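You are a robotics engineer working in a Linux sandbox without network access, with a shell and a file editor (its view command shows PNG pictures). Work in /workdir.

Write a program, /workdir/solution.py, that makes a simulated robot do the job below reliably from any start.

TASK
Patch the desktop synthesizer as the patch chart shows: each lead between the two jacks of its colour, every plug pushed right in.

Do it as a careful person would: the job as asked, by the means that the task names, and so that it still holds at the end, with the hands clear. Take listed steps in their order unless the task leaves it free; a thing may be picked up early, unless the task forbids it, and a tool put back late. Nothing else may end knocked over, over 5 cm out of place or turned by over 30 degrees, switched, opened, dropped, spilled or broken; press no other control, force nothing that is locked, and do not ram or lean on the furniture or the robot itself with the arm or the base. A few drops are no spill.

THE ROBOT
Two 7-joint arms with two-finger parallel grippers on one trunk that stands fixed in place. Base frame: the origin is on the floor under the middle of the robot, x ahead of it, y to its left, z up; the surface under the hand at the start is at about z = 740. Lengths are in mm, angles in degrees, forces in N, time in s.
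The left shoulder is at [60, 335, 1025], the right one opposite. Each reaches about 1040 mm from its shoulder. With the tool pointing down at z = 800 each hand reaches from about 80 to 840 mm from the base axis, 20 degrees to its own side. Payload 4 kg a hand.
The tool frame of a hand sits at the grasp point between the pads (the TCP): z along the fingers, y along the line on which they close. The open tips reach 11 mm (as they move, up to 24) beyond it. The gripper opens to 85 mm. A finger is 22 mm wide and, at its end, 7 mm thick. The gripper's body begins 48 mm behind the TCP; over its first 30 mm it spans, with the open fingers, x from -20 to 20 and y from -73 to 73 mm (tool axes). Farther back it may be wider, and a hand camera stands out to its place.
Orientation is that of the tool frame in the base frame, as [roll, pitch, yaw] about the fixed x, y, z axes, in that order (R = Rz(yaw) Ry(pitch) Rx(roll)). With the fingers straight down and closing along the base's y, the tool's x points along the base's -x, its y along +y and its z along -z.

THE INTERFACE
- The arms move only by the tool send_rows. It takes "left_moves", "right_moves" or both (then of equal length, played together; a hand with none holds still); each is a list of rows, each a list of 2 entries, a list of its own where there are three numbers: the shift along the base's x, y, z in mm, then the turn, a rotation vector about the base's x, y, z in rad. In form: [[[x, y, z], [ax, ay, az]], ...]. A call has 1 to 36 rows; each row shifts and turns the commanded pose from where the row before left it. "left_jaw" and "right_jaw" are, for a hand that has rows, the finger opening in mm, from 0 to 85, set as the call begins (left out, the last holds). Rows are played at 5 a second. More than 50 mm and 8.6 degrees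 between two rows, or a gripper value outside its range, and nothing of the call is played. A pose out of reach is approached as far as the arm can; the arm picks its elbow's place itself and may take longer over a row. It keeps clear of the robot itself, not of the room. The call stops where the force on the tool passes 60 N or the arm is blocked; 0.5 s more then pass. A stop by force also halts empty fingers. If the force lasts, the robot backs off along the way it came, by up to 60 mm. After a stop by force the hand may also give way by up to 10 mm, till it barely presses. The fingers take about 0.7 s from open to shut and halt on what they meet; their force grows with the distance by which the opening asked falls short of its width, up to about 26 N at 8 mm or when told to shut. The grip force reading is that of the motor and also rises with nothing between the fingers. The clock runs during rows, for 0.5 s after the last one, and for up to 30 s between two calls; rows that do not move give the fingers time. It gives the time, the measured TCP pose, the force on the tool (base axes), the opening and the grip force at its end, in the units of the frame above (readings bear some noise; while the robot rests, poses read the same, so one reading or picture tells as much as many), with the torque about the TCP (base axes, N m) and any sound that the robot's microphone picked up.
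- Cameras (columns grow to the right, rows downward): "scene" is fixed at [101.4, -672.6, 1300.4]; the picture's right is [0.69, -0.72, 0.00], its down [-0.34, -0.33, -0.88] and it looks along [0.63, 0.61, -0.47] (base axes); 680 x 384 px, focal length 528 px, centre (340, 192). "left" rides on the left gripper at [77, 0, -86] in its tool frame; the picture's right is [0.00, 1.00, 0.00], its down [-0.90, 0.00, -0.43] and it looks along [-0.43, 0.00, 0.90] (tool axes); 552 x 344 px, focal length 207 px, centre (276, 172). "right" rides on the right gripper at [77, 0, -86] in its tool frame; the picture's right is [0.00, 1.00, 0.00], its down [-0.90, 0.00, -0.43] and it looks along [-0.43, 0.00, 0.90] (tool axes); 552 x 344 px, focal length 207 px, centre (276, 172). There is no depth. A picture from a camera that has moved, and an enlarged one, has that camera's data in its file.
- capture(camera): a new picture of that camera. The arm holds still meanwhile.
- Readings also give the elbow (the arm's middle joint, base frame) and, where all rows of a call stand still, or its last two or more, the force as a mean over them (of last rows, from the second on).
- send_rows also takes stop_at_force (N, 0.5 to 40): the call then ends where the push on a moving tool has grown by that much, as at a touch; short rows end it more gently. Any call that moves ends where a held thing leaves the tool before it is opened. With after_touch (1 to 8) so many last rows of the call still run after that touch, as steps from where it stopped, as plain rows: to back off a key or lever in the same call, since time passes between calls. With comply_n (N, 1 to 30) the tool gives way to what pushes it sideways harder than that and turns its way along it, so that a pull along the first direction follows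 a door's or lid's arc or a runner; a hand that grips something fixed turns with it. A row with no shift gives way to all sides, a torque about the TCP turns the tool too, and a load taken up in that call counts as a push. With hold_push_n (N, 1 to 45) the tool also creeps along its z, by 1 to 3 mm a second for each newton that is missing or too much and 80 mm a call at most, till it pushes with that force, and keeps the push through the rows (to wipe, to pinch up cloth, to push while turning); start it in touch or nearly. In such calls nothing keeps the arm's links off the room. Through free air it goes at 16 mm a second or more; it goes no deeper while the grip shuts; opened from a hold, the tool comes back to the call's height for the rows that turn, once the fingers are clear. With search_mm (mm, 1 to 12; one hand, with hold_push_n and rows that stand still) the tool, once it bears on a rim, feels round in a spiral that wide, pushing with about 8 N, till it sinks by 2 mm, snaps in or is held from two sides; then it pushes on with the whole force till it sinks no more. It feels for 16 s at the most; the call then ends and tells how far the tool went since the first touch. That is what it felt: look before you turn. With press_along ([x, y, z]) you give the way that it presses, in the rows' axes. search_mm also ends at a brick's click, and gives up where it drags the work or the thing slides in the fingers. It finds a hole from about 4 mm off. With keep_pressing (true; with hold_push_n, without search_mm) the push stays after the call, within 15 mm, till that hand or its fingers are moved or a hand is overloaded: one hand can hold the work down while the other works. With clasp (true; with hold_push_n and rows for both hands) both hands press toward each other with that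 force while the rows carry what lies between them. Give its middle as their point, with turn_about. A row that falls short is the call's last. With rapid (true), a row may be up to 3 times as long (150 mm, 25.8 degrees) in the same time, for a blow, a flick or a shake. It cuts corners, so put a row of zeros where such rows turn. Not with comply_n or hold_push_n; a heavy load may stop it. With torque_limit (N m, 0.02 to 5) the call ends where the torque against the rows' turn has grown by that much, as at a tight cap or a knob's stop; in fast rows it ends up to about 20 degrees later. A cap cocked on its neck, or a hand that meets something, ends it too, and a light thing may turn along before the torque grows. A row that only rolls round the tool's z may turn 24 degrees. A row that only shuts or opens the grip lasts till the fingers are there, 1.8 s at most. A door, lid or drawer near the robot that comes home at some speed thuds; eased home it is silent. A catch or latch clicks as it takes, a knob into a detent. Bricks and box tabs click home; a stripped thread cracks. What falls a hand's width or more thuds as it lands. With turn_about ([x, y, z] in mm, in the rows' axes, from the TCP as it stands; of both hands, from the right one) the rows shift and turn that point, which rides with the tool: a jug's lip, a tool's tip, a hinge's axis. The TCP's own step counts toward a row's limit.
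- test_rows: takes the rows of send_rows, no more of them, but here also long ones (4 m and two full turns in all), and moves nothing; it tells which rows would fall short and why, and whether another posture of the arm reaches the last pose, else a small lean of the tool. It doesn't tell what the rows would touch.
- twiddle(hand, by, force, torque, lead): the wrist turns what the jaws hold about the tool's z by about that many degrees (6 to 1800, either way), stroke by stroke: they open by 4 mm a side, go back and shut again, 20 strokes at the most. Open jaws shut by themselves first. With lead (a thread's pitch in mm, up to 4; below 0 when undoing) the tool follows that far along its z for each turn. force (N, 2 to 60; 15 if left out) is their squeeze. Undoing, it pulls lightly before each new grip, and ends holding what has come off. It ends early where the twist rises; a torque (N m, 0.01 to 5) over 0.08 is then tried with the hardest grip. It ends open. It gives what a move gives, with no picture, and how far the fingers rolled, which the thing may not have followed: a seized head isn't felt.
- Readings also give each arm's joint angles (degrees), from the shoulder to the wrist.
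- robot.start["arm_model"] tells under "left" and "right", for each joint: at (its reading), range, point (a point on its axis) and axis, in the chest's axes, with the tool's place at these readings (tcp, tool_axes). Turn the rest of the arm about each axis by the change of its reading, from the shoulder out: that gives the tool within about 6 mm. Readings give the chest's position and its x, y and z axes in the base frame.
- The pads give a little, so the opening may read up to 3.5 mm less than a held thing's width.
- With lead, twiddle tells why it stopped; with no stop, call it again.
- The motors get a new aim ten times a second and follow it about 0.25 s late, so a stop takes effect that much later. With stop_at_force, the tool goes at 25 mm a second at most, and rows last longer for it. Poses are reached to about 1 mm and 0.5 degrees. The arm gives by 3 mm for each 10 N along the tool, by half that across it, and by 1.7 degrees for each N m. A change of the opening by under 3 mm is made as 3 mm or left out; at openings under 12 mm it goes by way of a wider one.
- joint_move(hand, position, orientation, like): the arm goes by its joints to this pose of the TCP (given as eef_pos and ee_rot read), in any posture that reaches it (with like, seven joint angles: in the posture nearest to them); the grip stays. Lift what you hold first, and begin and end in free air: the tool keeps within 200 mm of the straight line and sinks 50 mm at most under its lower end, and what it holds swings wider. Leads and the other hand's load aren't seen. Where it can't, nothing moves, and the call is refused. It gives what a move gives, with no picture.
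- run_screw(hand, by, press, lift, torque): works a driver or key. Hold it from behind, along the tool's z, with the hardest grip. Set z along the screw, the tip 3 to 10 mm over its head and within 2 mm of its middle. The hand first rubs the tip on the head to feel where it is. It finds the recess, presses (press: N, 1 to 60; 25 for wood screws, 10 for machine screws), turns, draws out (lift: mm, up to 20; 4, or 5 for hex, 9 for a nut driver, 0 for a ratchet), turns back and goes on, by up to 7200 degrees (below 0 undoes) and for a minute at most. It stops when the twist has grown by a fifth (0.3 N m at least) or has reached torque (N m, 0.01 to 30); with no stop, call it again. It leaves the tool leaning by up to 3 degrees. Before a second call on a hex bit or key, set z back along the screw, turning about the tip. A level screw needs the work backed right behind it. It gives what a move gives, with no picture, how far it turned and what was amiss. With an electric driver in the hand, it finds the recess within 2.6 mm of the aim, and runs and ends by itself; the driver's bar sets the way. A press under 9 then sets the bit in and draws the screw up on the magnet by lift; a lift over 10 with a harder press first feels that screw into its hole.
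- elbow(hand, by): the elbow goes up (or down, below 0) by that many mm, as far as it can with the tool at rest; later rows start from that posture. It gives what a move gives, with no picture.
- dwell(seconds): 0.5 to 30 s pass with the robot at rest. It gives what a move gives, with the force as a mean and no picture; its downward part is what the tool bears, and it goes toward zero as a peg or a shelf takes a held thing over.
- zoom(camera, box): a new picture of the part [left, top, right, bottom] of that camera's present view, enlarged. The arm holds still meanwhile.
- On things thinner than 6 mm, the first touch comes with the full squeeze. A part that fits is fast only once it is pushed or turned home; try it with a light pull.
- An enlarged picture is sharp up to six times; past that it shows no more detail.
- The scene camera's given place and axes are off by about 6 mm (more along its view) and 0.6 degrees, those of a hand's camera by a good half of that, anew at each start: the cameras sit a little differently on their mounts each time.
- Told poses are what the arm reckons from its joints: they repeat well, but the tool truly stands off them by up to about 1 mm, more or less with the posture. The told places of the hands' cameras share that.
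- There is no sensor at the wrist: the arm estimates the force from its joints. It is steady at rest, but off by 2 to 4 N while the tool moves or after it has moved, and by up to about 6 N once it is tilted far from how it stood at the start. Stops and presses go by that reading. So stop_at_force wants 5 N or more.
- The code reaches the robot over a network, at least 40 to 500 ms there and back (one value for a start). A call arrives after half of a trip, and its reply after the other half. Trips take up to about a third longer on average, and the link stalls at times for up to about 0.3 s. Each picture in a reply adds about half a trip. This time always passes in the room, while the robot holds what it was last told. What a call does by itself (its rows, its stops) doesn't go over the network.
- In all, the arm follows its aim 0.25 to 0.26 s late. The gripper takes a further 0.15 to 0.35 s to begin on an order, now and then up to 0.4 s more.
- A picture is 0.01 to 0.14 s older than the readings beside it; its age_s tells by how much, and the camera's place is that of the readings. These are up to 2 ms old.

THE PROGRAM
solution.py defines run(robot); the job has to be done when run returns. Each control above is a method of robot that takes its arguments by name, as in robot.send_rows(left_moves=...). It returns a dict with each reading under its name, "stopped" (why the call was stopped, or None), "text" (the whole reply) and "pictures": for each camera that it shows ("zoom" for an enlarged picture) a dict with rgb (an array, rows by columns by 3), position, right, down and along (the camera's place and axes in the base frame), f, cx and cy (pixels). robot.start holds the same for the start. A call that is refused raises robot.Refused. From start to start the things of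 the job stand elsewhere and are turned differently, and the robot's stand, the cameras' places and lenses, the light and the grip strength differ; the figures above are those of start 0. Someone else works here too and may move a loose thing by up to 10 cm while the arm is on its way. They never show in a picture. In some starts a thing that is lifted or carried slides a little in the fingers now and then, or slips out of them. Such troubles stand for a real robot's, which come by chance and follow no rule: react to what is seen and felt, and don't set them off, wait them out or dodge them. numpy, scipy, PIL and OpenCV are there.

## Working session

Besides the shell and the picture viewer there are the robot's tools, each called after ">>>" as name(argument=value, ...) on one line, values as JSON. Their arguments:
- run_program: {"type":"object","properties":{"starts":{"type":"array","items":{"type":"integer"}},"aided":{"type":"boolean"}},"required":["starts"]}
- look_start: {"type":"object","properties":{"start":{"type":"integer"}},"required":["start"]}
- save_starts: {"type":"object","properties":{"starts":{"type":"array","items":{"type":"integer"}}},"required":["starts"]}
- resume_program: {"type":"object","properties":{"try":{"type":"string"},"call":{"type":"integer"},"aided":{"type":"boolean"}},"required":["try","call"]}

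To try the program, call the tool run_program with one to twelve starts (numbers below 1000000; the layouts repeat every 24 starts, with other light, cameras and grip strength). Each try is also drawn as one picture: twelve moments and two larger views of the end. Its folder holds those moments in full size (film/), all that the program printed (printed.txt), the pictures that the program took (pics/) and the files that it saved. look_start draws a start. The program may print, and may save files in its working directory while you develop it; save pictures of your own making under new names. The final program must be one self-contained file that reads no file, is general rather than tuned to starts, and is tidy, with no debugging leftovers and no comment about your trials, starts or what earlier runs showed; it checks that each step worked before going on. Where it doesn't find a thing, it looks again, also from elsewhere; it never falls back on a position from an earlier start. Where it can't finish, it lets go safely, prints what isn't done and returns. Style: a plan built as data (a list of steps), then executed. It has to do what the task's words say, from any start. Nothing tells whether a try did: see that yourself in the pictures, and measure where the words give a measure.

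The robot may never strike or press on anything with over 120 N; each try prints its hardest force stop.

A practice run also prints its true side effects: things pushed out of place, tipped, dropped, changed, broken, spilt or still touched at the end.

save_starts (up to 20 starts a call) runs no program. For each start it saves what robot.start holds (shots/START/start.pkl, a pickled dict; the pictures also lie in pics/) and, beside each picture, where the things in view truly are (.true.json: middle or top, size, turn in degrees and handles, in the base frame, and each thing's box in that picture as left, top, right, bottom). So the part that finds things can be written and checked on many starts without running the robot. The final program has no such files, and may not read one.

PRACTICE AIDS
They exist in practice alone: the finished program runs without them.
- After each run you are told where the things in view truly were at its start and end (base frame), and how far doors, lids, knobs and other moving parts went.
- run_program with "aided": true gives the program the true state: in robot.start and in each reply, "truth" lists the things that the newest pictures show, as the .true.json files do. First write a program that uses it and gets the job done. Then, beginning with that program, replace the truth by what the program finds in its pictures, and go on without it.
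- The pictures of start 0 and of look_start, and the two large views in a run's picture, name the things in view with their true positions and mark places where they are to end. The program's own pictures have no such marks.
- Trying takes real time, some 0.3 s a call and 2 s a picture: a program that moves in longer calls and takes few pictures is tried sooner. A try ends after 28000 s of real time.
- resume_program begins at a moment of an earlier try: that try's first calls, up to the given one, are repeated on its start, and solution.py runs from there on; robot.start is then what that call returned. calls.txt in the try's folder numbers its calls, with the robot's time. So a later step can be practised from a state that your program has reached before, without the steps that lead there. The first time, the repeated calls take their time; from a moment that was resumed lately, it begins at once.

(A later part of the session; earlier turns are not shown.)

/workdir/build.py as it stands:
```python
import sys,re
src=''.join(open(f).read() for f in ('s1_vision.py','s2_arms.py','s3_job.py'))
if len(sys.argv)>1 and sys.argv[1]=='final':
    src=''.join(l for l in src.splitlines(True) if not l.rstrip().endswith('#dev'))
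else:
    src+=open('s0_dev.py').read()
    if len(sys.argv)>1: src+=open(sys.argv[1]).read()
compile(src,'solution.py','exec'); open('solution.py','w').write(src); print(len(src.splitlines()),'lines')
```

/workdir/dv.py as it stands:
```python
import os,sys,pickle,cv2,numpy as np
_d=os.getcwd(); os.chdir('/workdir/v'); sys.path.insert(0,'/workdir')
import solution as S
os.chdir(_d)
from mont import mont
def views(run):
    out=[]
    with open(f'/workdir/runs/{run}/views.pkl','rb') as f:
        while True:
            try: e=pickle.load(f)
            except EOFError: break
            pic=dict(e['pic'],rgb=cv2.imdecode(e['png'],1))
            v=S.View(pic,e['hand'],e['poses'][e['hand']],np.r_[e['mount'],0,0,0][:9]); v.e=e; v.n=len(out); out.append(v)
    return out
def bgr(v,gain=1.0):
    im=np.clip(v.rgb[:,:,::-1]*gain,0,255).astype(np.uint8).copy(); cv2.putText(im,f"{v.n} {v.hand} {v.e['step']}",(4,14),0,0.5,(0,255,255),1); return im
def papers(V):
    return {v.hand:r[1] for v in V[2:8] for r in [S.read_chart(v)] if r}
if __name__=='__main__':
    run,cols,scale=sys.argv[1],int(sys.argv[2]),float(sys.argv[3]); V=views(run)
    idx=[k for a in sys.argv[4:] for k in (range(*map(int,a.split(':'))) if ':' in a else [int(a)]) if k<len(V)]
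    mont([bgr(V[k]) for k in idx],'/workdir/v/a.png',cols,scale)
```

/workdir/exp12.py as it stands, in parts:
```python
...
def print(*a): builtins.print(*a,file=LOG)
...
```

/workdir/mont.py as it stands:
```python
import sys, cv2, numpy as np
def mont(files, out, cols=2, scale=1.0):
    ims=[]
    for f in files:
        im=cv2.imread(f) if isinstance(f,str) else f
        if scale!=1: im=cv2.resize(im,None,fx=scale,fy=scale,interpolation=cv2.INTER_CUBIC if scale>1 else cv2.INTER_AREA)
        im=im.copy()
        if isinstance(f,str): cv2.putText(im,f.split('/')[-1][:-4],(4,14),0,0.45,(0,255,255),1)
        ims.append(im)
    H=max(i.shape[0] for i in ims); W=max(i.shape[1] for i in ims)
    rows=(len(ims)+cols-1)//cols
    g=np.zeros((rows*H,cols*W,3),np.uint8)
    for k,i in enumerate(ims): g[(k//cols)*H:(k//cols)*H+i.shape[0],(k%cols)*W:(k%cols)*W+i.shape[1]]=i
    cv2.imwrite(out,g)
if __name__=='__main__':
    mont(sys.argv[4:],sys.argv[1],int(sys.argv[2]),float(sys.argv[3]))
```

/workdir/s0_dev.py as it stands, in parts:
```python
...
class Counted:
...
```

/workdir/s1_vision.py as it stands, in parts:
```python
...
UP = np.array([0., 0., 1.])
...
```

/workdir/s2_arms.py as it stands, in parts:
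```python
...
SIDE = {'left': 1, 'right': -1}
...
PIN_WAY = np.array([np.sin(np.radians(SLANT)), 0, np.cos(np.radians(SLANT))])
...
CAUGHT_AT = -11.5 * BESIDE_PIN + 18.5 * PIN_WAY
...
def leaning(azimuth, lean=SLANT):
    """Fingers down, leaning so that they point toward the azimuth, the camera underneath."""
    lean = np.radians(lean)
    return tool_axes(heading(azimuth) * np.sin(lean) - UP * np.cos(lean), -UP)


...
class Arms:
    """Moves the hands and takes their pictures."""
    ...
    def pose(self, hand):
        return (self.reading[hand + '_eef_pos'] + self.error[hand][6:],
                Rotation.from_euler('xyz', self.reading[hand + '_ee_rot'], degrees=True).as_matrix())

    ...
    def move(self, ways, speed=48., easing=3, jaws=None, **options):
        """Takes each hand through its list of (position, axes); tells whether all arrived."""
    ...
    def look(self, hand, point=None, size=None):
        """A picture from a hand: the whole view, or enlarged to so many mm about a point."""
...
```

View /workdir/v/a.png

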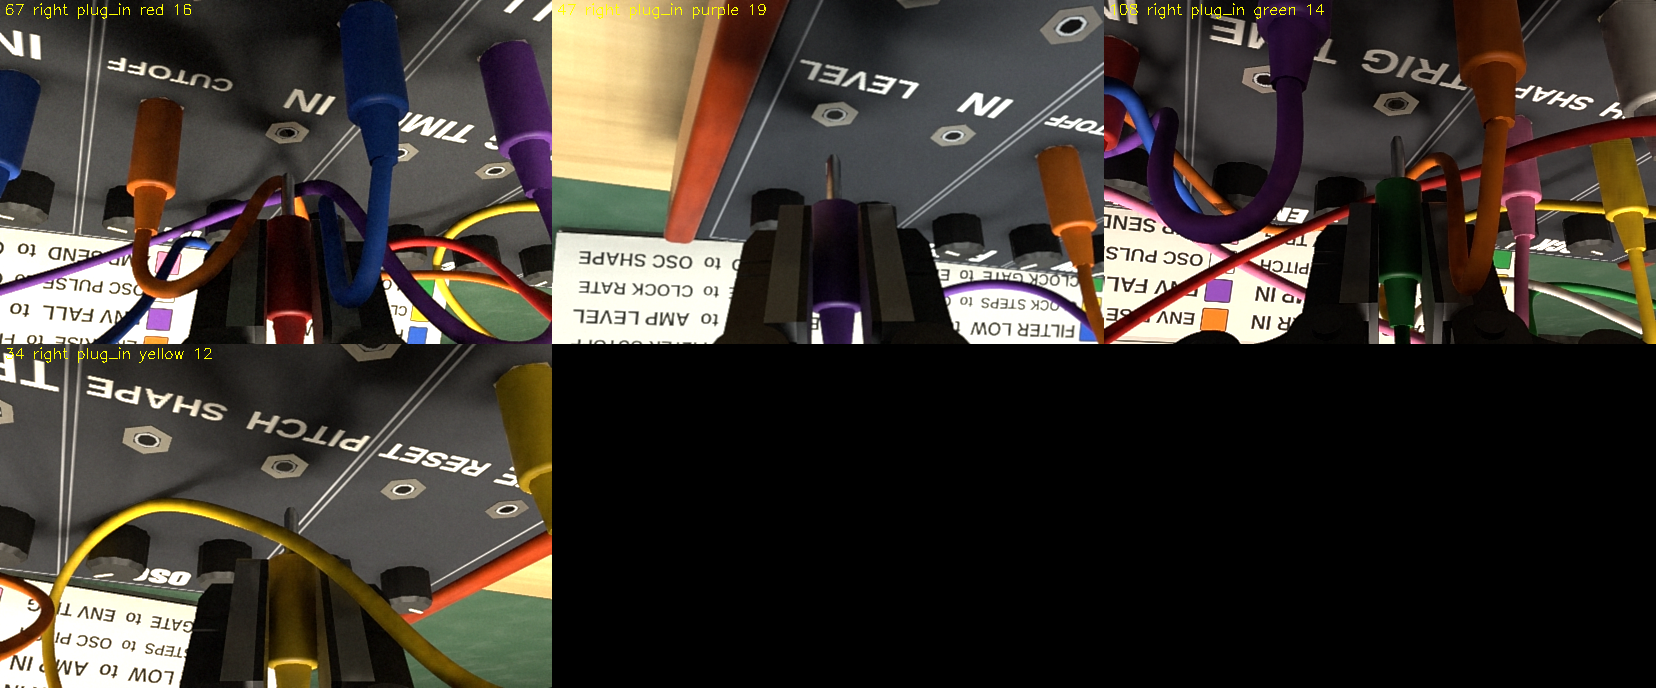

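```bash
cd /workdir && for a in "027_start10 304.0" "027_start61 787.1" "027_start0 438.1"; do set -- $a; grep -n -B1 -A1 " $2" runs/$1/calls.txt | cut -c1-160; done; head -3 runs/027_start10/calls.txt | cut -c1-200; awk '/===== pick orange/,/===== pick yellow/' runs/027_start32/log.txt | grep -v "^  pic\|^call" | cut -c1-190 | head -30
```

```text
159-159 300.6 s zoom
160:160 304.0 s send_rows
161-161 305.3 s send_rows
428-428 784.0 s zoom
429:429 787.1 s send_rows
430-430 788.3 s send_rows
232-232 434.6 s zoom
233:233 438.1 s send_rows
234-234 439.3 s send_rows
1 14.3 s joint_move
2 16.2 s send_rows
3 16.3 s capture
===== pick orange
   t 54.8 l [800.5, 425.5, 846.7] [179.9, -24.7, 72.6] F [0.7, 1.6, 1.2] w 30.5 q [6, 69, 15, 31, 10, 74, -76]
pick orange left (True, 65) Plug(centre=array([807.05, 453.44, 760.73]), axis=array([-0.04, -1.  ,  0.  ]), score=0.7733338594436646) [Plug(centre=array([806.57, 452.87, 760.73]), axis=array
   t 57.6 l [804.2, 447.6, 780.8] [-179.9, -25.2, 73.3] F [0.9, 1.6, 0.7] w 30.5 q [4, 74, 16, 32, 10, 68, -77]
   t 60.5 l [728.3, 408.4, 1199.1] [180.0, -55.1, 73.2] F [1.5, 1.8, 0.7] w 11.5 q [24, 48, 33, 31, 29, 90, -73]
   t 69.8 l [582.9, 267.4, 1311.2] [-173.2, 32.8, 166.7] F [1.3, 1.5, 0.2] w 10.9 q [-40, 23, -74, 52, 22, 86, 175]
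   t 71.2 l [585.5, 255.6, 1318.5] [179.7, 35.3, 154.9] F [1.6, 2.9, 1.7] w 10.9 q [-41, 29, -92, 53, 39, 88, 175]
===== catch orange
   t 73.7 r [505.7, 166.3, 1051.4] [-179.9, 34.7, -127.9] F [1.5, -0.8, -2.3] w 46.5 q [22, 33, -41, 79, 32, 42, 162]
hanging orange Plug(centre=array([594.69, 281.83, 915.1 ]), axis=array([ 0.04,  0.06, -1.  ]), score=0.4183334479729334) off [ 24.12  32.38 -17.51]
hanging orange Plug(centre=array([598.41, 286.29, 911.37]), axis=array([-0.06, -0.1 , -0.99]), score=0.41301098585128787) off [ 27.83  36.84 -21.24]
hanging orange Plug(centre=array([598.92, 287.03, 910.72]), axis=array([-0.06, -0.09, -0.99]), score=0.4137664806842804) off [ 28.34  37.58 -21.89]
   t 84.9 r [591.3, 278.5, 928.5] [180.0, 34.9, -127.6] F [1.3, -0.2, -2.3] w 46.5 q [34, 57, -35, 55, 39, 42, 164]
   t 86.4 r [591.4, 278.7, 928.9] [-179.9, 35.0, -127.6] F [1.0, -0.9, -1.9] w 11.2 q [34, 57, -35, 55, 40, 41, 163]
===== make_ready orange
   t 89.4 l [634.5, 294.7, 1028.4] [-179.6, 25.1, 154.9] F [0.4, -5.6, 8.6] w 10.9 q [-44, 45, -80, 85, 49, 62, 168]
   t 89.4 r [625.7, 145.2, 1020.0] [-178.4, 23.9, -154.5] F [-0.1, 6.0, -6.0] w 11.2 q [34, 50, -28, 44, 34, 70, 149]
   t 91.7 l [587.2, 181.9, 1020.9] [-177.5, 32.2, 137.9] F [1.7, 2.3, 5.3] w 10.9 q [-43, 50, -90, 96, 54, 54, 169]
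   t 91.7 r [561.1, 126.3, 1056.6] [-177.8, 23.2, -154.1] F [-0.2, -1.7, -5.1] w 11.2 q [34, 40, -29, 56, 33, 70, 144]
   !! stopped in row 8 (right hand): the arm was blocked (hand on the other arm); the commanded pose is now the measured one ['stops so far: 1', 'stopped in row 8 (right hand): the arm was b
   t 93.6 l [589.1, 183.1, 1021.2] [-177.6, 32.4, 138.1] F [6.0, 0.5, -1.8] w 45.6 q [-43, 50, -90, 96, 54, 53, 169]
   !! None ['stops so far: 1']
   t 95.8 r [542.2, 120.9, 1066.7] [-175.6, 21.7, -154.2] F [6.5, -1.0, -10.3] w 11.2 q [36, 38, -29, 56, 34, 74, 143]
   !! stopped in row 8 (right hand): the arm was blocked; the commanded pose is now the measured one ['stops so far: 2', 'stopped in row 8 (right hand): the arm was blocked; the commanded po
   t 97.7 l [537.4, 203.9, 897.5] [179.4, 35.1, 127.3] F [-1.3, 1.3, 1.1] w 46.5 q [-49, 60, -84, 117, 74, 38, 165]
   !! None ['stops so far: 2']
SETBACK a hand did not get where it was sent
   t 100.4 l [539.6, 401.2, 1021.2] [-179.7, 25.2, -180.0] F [1.1, 0.0, 1.9] w 46.5 q [-67, 37, -88, 104, 53, 56, 144]
   !! None ['stops so far: 2']
===== catch orange
```

```bash
cd /workdir && cat > e6.py <<'E'

def run(robot):
    arms = Arms(Counted(robot)); arms.lens = {h: dict(f=207, cx=276, cy=172) for h in SIDE}
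    h = 'right'
    p, R = arms.pose(h)
    tip = p + R @ (CAUGHT_AT + 12 * PIN_WAY)
    arms.look(h, tip, 80)
    z = R[:, 2]
    arms.move({'left': [(tip + [-10, 150, 130], leaning(-70, 35)), (tip + [-5, 110, 75], leaning(-85, 35))]}, jaws={'left': 85})
    arms.look('left', tip, 90)
    arms.move({h: [(p + 12 * UP, R)]}, 4, 1)
    arms.look(h, tip + 10 * UP, 80); arms.look('left', tip + 10 * UP, 90)
E
python3 build.py e6.py; python3 dv.py 027_start32 4 0.75 15:23
```

```text
1218 lines
```

View /workdir/v/a.png

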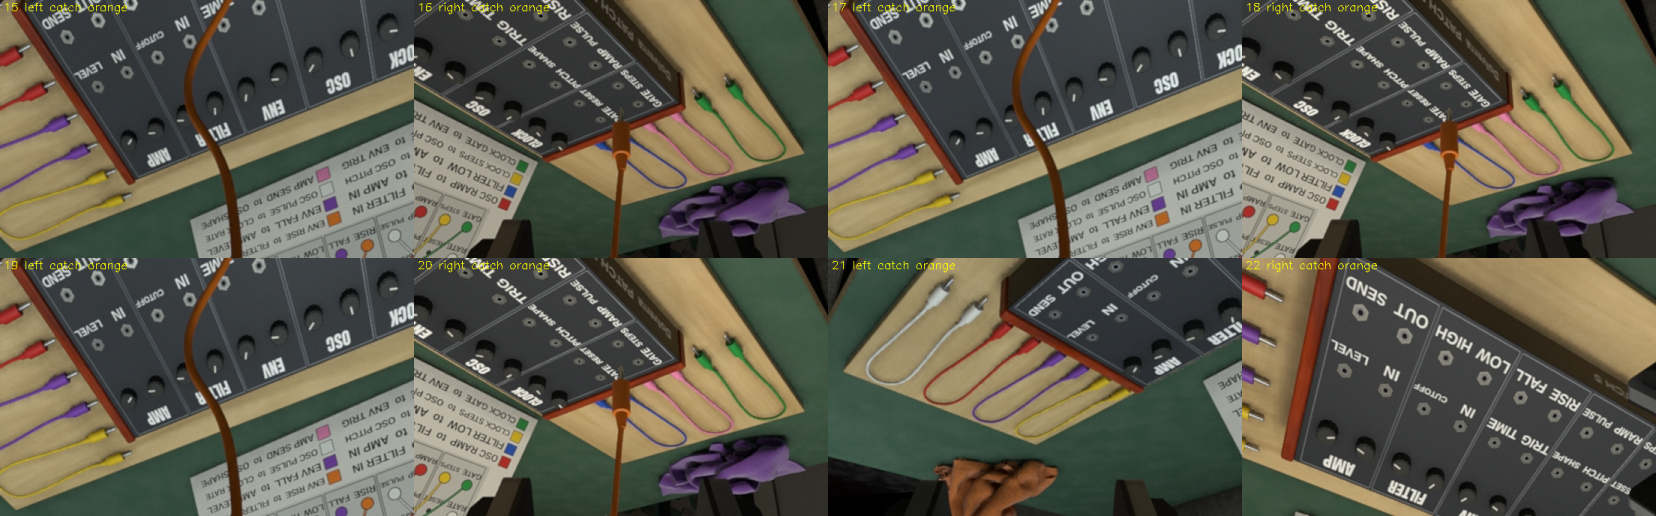

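>>> resume_program(try="027_start10", call=160, aided=true)

```text
start 10: the program ran to its end; ended at 310 s after 6 calls; force stops 0; side effects: patch purple a is still touched; picture: runs/028_start10/film.png
truly, at the start (base frame, mm): red synth lead middle [658.0, -226.0, 756.0]; red patch plug middle [638.0, -118.0, 760.0], turned -178.0 degrees; red patch plug middle [676.0, -118.0, 760.0], turned 0.0 degrees; blue synth lead middle [726.0, 467.0, 756.0]; blue patch plug middle [709.0, 359.0, 760.0], turned 178.0 degrees; blue patch plug middle [747.0, 359.0, 760.0], turned 2.0 degrees; yellow synth lead middle [810.0, -224.0, 756.0]; yellow patch plug middle [790.0, -116.0, 760.0], turned -178.0 degrees; yellow patch plug middle [828.0, -116.0, 760.0], turned 0.0 degrees; green synth lead middle [574.0, 465.0, 756.0]; green patch plug middle [557.0, 357.0, 760.0], turned 178.0 degrees; green patch plug middle [595.0, 357.0, 760.0], turned 3.0 degrees; orange synth lead middle [802.0, 468.0, 756.0]; orange patch plug middle [785.0, 360.0, 760.0], turned 179.0 degrees; orange patch plug middle [823.0, 360.0, 760.0], turned 3.0 degrees; purple synth lead middle [734.0, -225.0, 756.0]
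truly, at the end (base frame, mm): red synth lead middle [658.0, -226.0, 756.0]; red patch plug middle [638.0, -118.0, 760.0], turned -176.0 degrees; red patch plug middle [676.0, -118.0, 760.0], turned -1.0 degrees; blue synth lead middle [726.0, 467.0, 756.0]; blue patch plug middle [709.0, 359.0, 760.0], turned 180.0 degrees; blue patch plug middle [747.0, 359.0, 760.0], turned 1.0 degrees; yellow synth lead middle [700.0, 199.0, 833.0]; yellow patch plug middle [679.0, 208.0, 809.0], turned 1.0 degrees; green synth lead middle [574.0, 465.0, 756.0]; orange synth lead middle [695.0, 111.0, 841.0]; orange patch plug middle [632.0, 137.0, 809.0], turned -29.0 degrees; orange patch plug middle [681.0, 33.0, 809.0], turned -141.0 degrees; purple synth lead middle [698.0, 32.0, 853.0]; purple patch plug middle [682.0, -37.0, 828.0], turned 18.0 degrees; purple patch plug middle [633.0, 102.0, 809.0], turned -174.0 degrees; white synth lead middle [582.0, -227.0, 756.0]
```

```bash
cd /workdir; python3 dv.py 028_start10 2 1.2 0:4; python3 - <<'E'
from dv import *
for v in views('028_start10'): print([(t['centre'],t['tilt'],t['yaw']) for t in v.e['truth'] if 'purple p' in t['name']], v.e['poses']['right'][0])
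E
```

```text
[] [666.  -42.9 836.3]
[] [666.2 -43.5 838.5]
[] [666.5 -43.7 847.1]
[] [666.5 -43.7 847.1]
```

View /workdir/v/a.png

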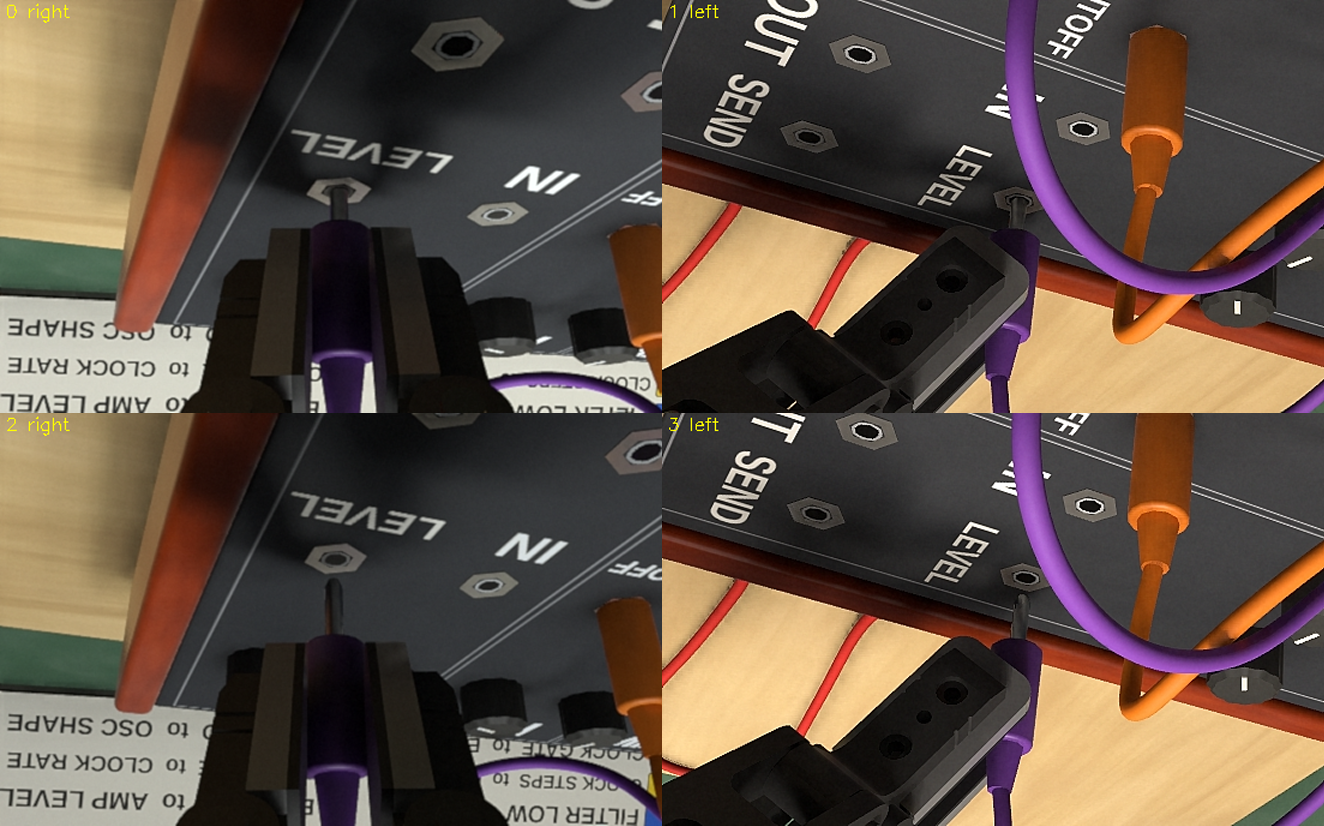

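```bash
cd /workdir && cl(){ grep -v "^  pic\|^call" | sed 's/stopped in row \([0-9]*\)[^:]*: \(.\{30\}\).*/STOP\1 \2/; s/  */ /g' | cut -c1-150; }; grep -B6 -m1 "SETBACK a hand" runs/027_start22/log.txt | cl; echo; grep -B4 -m1 "SETBACK a hand" runs/027_start5/log.txt | cl; echo; awk '/===== reseat white/{n++} n==1' runs/027_start17/log.txt | cl | sed 's/ q .*//' | head -26; grep -h "^inspect" runs/027_start17/log.txt runs/027_start27/log.txt | head -16 | tr '\n' ';'; echo;  grep -h "^inspect" runs/027_start27/log.txt | tr '\n' ';'
```

```text
SAY AGAIN 20 0
 t 736.1 r [616.5, 62.5, 835.7] [-179.5, 34.7, -160.2] F [0.6, 4.7, -0.7] w 17.2 q [29, 47, -18, 91, 73, 26, 98]
 t 737.5 r [615.1, 64.9, 836.0] [-179.6, 35.0, -159.8] F [-0.2, 6.4, 1.0] w 11.2 q [30, 47, -18, 91, 73, 25, 98]
 t 739.7 r [615.6, 62.2, 863.2] [-179.6, 34.8, -160.4] F [1.1, 5.9, 1.3] w 10.8 q [28, 45, -22, 90, 68, 29, 104]
 !! None ['heard: pop']
SAY POP
SETBACK a hand did not get where it was sent

 t 764.1 r [615.7, 82.2, 841.1] [-179.8, 34.9, -160.5] F [-0.5, 1.2, 0.3] w 10.8 q [33, 48, -16, 88, 67, 26, 102]
 t 766.0 r [617.2, 81.7, 863.7] [-179.5, 34.9, -159.7] F [1.9, -1.7, -1.5] w 10.8 q [31, 46, -19, 87, 64, 28, 107]
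 !! None ['heard: pop']
SAY POP
SETBACK a hand did not get where it was sent

===== reseat white 10
 t 958.7 l [646.1, 287.2, 885.5] [179.9, 35.1, 160.0] F [0.9, -2.3, 2.0] w 22.1
 t 962.0 l [676.5, 277.7, 836.7] [179.9, 35.1, 160.0] F [0.9, -1.5, 2.7] w 22.1
SAY RESEAT 10
SAY AGAIN -18 0
 t 962.9 l [676.4, 277.9, 836.9] [179.9, 35.1, 160.1] F [0.9, -1.4, 2.5] w 22.1
 t 964.5 l [676.0, 276.8, 836.8] [-180.0, 34.7, 160.0] F [1.2, -3.2, 2.0] w 10.2
 t 966.7 l [676.6, 279.6, 862.7] [179.8, 34.9, 159.9] F [0.8, -1.3, -0.3] w 10.9
 !! None ['heard: pop']
SAY POP
 t 969.9 l [674.1, 277.8, 911.0] [180.0, 34.7, 159.9] F [-1.9, -2.0, -2.7] w 10.9
 !! STOP3 the force on the tool changed 
SAY CAUGHT 111
 t 971.1 l [688.8, 272.8, 902.0] [-180.0, 34.9, 160.5] F [-4.0, -0.1, -4.6] w 10.9
 t 973.3 l [678.8, 277.0, 921.2] [179.9, 34.8, 159.9] F [1.1, 0.1, 1.0] w 10.9
 !! STOP2 the force on the tool changed 
SAY CAUGHT 122
 t 974.5 l [658.2, 283.9, 912.4] [179.9, 34.8, 159.9] F [1.8, -2.1, 3.0] w 10.9
 t 976.6 l [674.1, 278.6, 928.3] [180.0, 34.8, 160.0] F [0.6, -1.9, 2.0] w 10.9
 !! STOP2 the force on the tool changed 
SAY POP
SAY CAUGHT 129
 t 977.8 l [679.9, 297.5, 920.2] [179.4, 34.9, 159.6] F [0.7, -1.9, 2.4] w 10.9
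 t 979.5 l [676.4, 276.2, 933.0] [-179.9, 35.1, 160.0] F [0.8, 0.5, 0.5] w 10.9
 t 982.7 l [675.5, 278.9, 855.8] [-179.9, 35.1, 160.1] F [-1.7, -0.4, 1.9] w 10.9
 t 985.2 l [675.6, 276.9, 851.0] [179.9, 34.7, 160.0] F [0.8, 0.0, 3.3] w 10.9
inspect green 0 [-0.5 -0.1 -0.3] 0;inspect green 14 [ 4.8 10.3] 0;inspect yellow 1 [-0.6  0.2 -0.3] 0;inspect yellow 12 [-1.   0.3  0.3  6.3] 0;inspect red 16 [-0.9 -0.1  0.5] 0;inspect red 2 [-0.8  0.3 -0.5] 0;inspect white 10 [2.8] 0;inspect white 3 [0.9 0.5 0.1] 0;inspect orange 17 [-0.1  4.8 -0.3] 0;inspect orange 4 [ 0.  -0.2  0.6 -0.2] 0;inspect purple 19 [-0.6 -0.2  0.1] 0;inspect purple 5 [-0.3  0.   0.6  0.1] 0;inspect blue 18 [0.1] 0;inspect blue 6 [ 0.   0.5 -0.1] 0;inspect pink 9 [-0.5 -0.3  0.3] 0;inspect pink 13 [-0.3  0.3  1.1] 0;
inspect green 0 [-3.7 -4.1] 0;inspect green 14 [10.5  1.9  7.7] 0;inspect yellow 1 [-3.6 -1.7  0.4] 0;inspect yellow 12 [-0.8 -2.4 -0.7  8.4] 0;inspect red 16 [ 7.9  1.3  5.6 -0.1] 0;inspect red 2 [-2.4 -0.3  0.5] 0;inspect white 10 [-3.] 0;inspect white 3 [-1.2 -0.9  0.4] 0;inspect orange 17 [-0.7 -0.5 -0. ] 0;inspect orange 4 [-1.1  0.3  0.4  0.3] 0;inspect purple 19 [-0.5  0.7  0.4] 0;inspect purple 5 [-0.4 -1.9  0.2  0.3] 0;inspect blue 18 [-0.3] 0;inspect blue 6 [-0.9  0.4  0.1] 0;inspect pink 9 [-0.7 -0.5  0.2] 0;inspect pink 13 [-1.6 -0.9] 0;
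```

```bash
cd /workdir && ls && wc -l s0_dev.py s1_vision.py s2_arms.py s3_job.py build.py && cat build.py s0_dev.py
```

```text
build.py
d11.py
dump11.py
dv.py
e1.py
e2.py
e3.py
e4.py
e5.py
e6.py
exp12.py
lg.sh
lib0.py
mont.py
old_s3.py
old_s3b.py
pics
runs
s0_dev.py
s1_vision.py
s2_arms.py
s3_job.py
shots
sm.sh
solution.py
start0
t1.py
t10.py
t11.py
t12.py
t13.py
t14.py
t15.py
t16.py
t17.py
t18.sh
t19.py
t20.py
t21.py
t22.py
t23.py
t24.py
t25.py
t26.py
t27.py
t3.py
t4.py
t5.py
t6.py
t7.py
t8.py
t9.py
util.py
v
vis1.py
vis2.py
vis3.py
   61 s0_dev.py
  398 s1_vision.py
  172 s2_arms.py
  575 s3_job.py
    8 build.py
 1214 total
import sys,re
src=''.join(open(f).read() for f in ('s1_vision.py','s2_arms.py','s3_job.py'))
if len(sys.argv)>1 and sys.argv[1]=='final':
    src=''.join(l for l in src.splitlines(True) if not l.rstrip().endswith('#dev'))
else:
    src+=open('s0_dev.py').read()
    if len(sys.argv)>1: src+=open(sys.argv[1]).read()
compile(src,'solution.py','exec'); open('solution.py','w').write(src); print(len(src.splitlines()),'lines')


import pickle, time, builtins
np.set_printoptions(precision=2, suppress=True, linewidth=250)
_LOG = open('log.txt', 'w', buffering=1); _T0 = time.time(); _PICS = []; _SAY = []; _STEP = ['']
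def note(*a):
    if a and isinstance(a[0], str) and a[0] == '=====': _STEP[0] = ' '.join(map(str, a[1:]))
    builtins.print(*a, file=_LOG)
def say(*a, end=''): _SAY.append(' '.join(map(str, a))); note('SAY', *a)
def report(r, hands, tag=''):
    extra = [l for l in r['text'].split('\n') if l and not l.startswith(('left_', 'right_', 'time', 'chest', 'left joints', 'right joints'))]
    for h in hands:
        note(' ', tag, 't', r['time'], h[0], r[h + '_eef_pos'], r[h + '_ee_rot'], 'F', r[h + '_force'], 'w', r[h + '_width'], 'q', [round(q) for q in r[h + '_joint angles']])
    if r['stopped'] or extra: note('   !!', r['stopped'], extra)
def keep(picture, hand, arms, reply):
    meta = {k: v for k, v in picture.items() if k != 'rgb'}
    _PICS.append(dict(pic=meta, png=cv2.imencode('.png', picture['rgb'])[1], hand=hand, mount=arms.error[hand].copy(), step=_STEP[0],
                      poses={h: arms.pose(h) for h in SIDE}, widths={h: arms.width(h) for h in SIDE}, truth=reply.get('truth'), time=reply.get('time')))
    with open('views.pkl', 'ab') as f: pickle.dump(_PICS.pop(), f)
    keep.truth = reply.get('truth')
    keep.n = getattr(keep, 'n', -1) + 1
    note('  pic', keep.n, hand, 'real', round(time.time() - _T0))
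def finish():
    note('SUMMARY', ' '.join(_SAY), 'real', round(time.time() - _T0))

RESUME = None; TRUST = True
class Counted:
    def __init__(self, robot): self._r = robot; self.n = 0; self.start = robot.start; self.Refused = robot.Refused
    def __getattr__(self, name):
        f = getattr(self._r, name)
        def call(**k):
            self.n += 1
            return f(**k)
        return call
def checkpoint(job, plan):
    if time.time() - _T0 > 3200: finish(); raise RuntimeError('dev time limit')
    note('=====', *plan[0]); note('call', job.arms.robot.n)
    state = {k: v for k, v in job.__dict__.items() if k != 'arms'}
    def plain(x):
        if isinstance(x, (Plug, Grip)): return (type(x).__name__, *x)
        if isinstance(x, Counter): return x
        if isinstance(x, dict): return {k: plain(v) for k, v in x.items()}
        if isinstance(x, list): return [plain(v) for v in x]
        return x
    lens = {h: {k: l[k] for k in ('f', 'cx', 'cy')} for h, l in job.arms.lens.items()}
    with open('states.pkl', 'ab') as f: pickle.dump((job.arms.robot.n, plain(state), job.arms.error, lens, plan), f)
def resumed(job):
    if not RESUME: return None
    def back(x):
        if isinstance(x, tuple) and x and isinstance(x[0], str) and x[0] in ('Plug', 'Grip'): return globals()[x[0]](*x[1:])
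        if isinstance(x, Counter): return x
        if isinstance(x, dict): return {k: back(v) for k, v in x.items()}
        if isinstance(x, list): return [back(v) for v in x]
        return x
    with open(f'/workdir/runs/{RESUME[0]}/states.pkl', 'rb') as f:
        while True:
            n, state, mount, lens, plan = pickle.load(f)
            if n == RESUME[1]: break
    job.__dict__.update(back(state)); job.arms.error = mount; job.arms.lens = lens; job.arms.robot.n = n
    job.arms.wait(0.5)
    return plan
```

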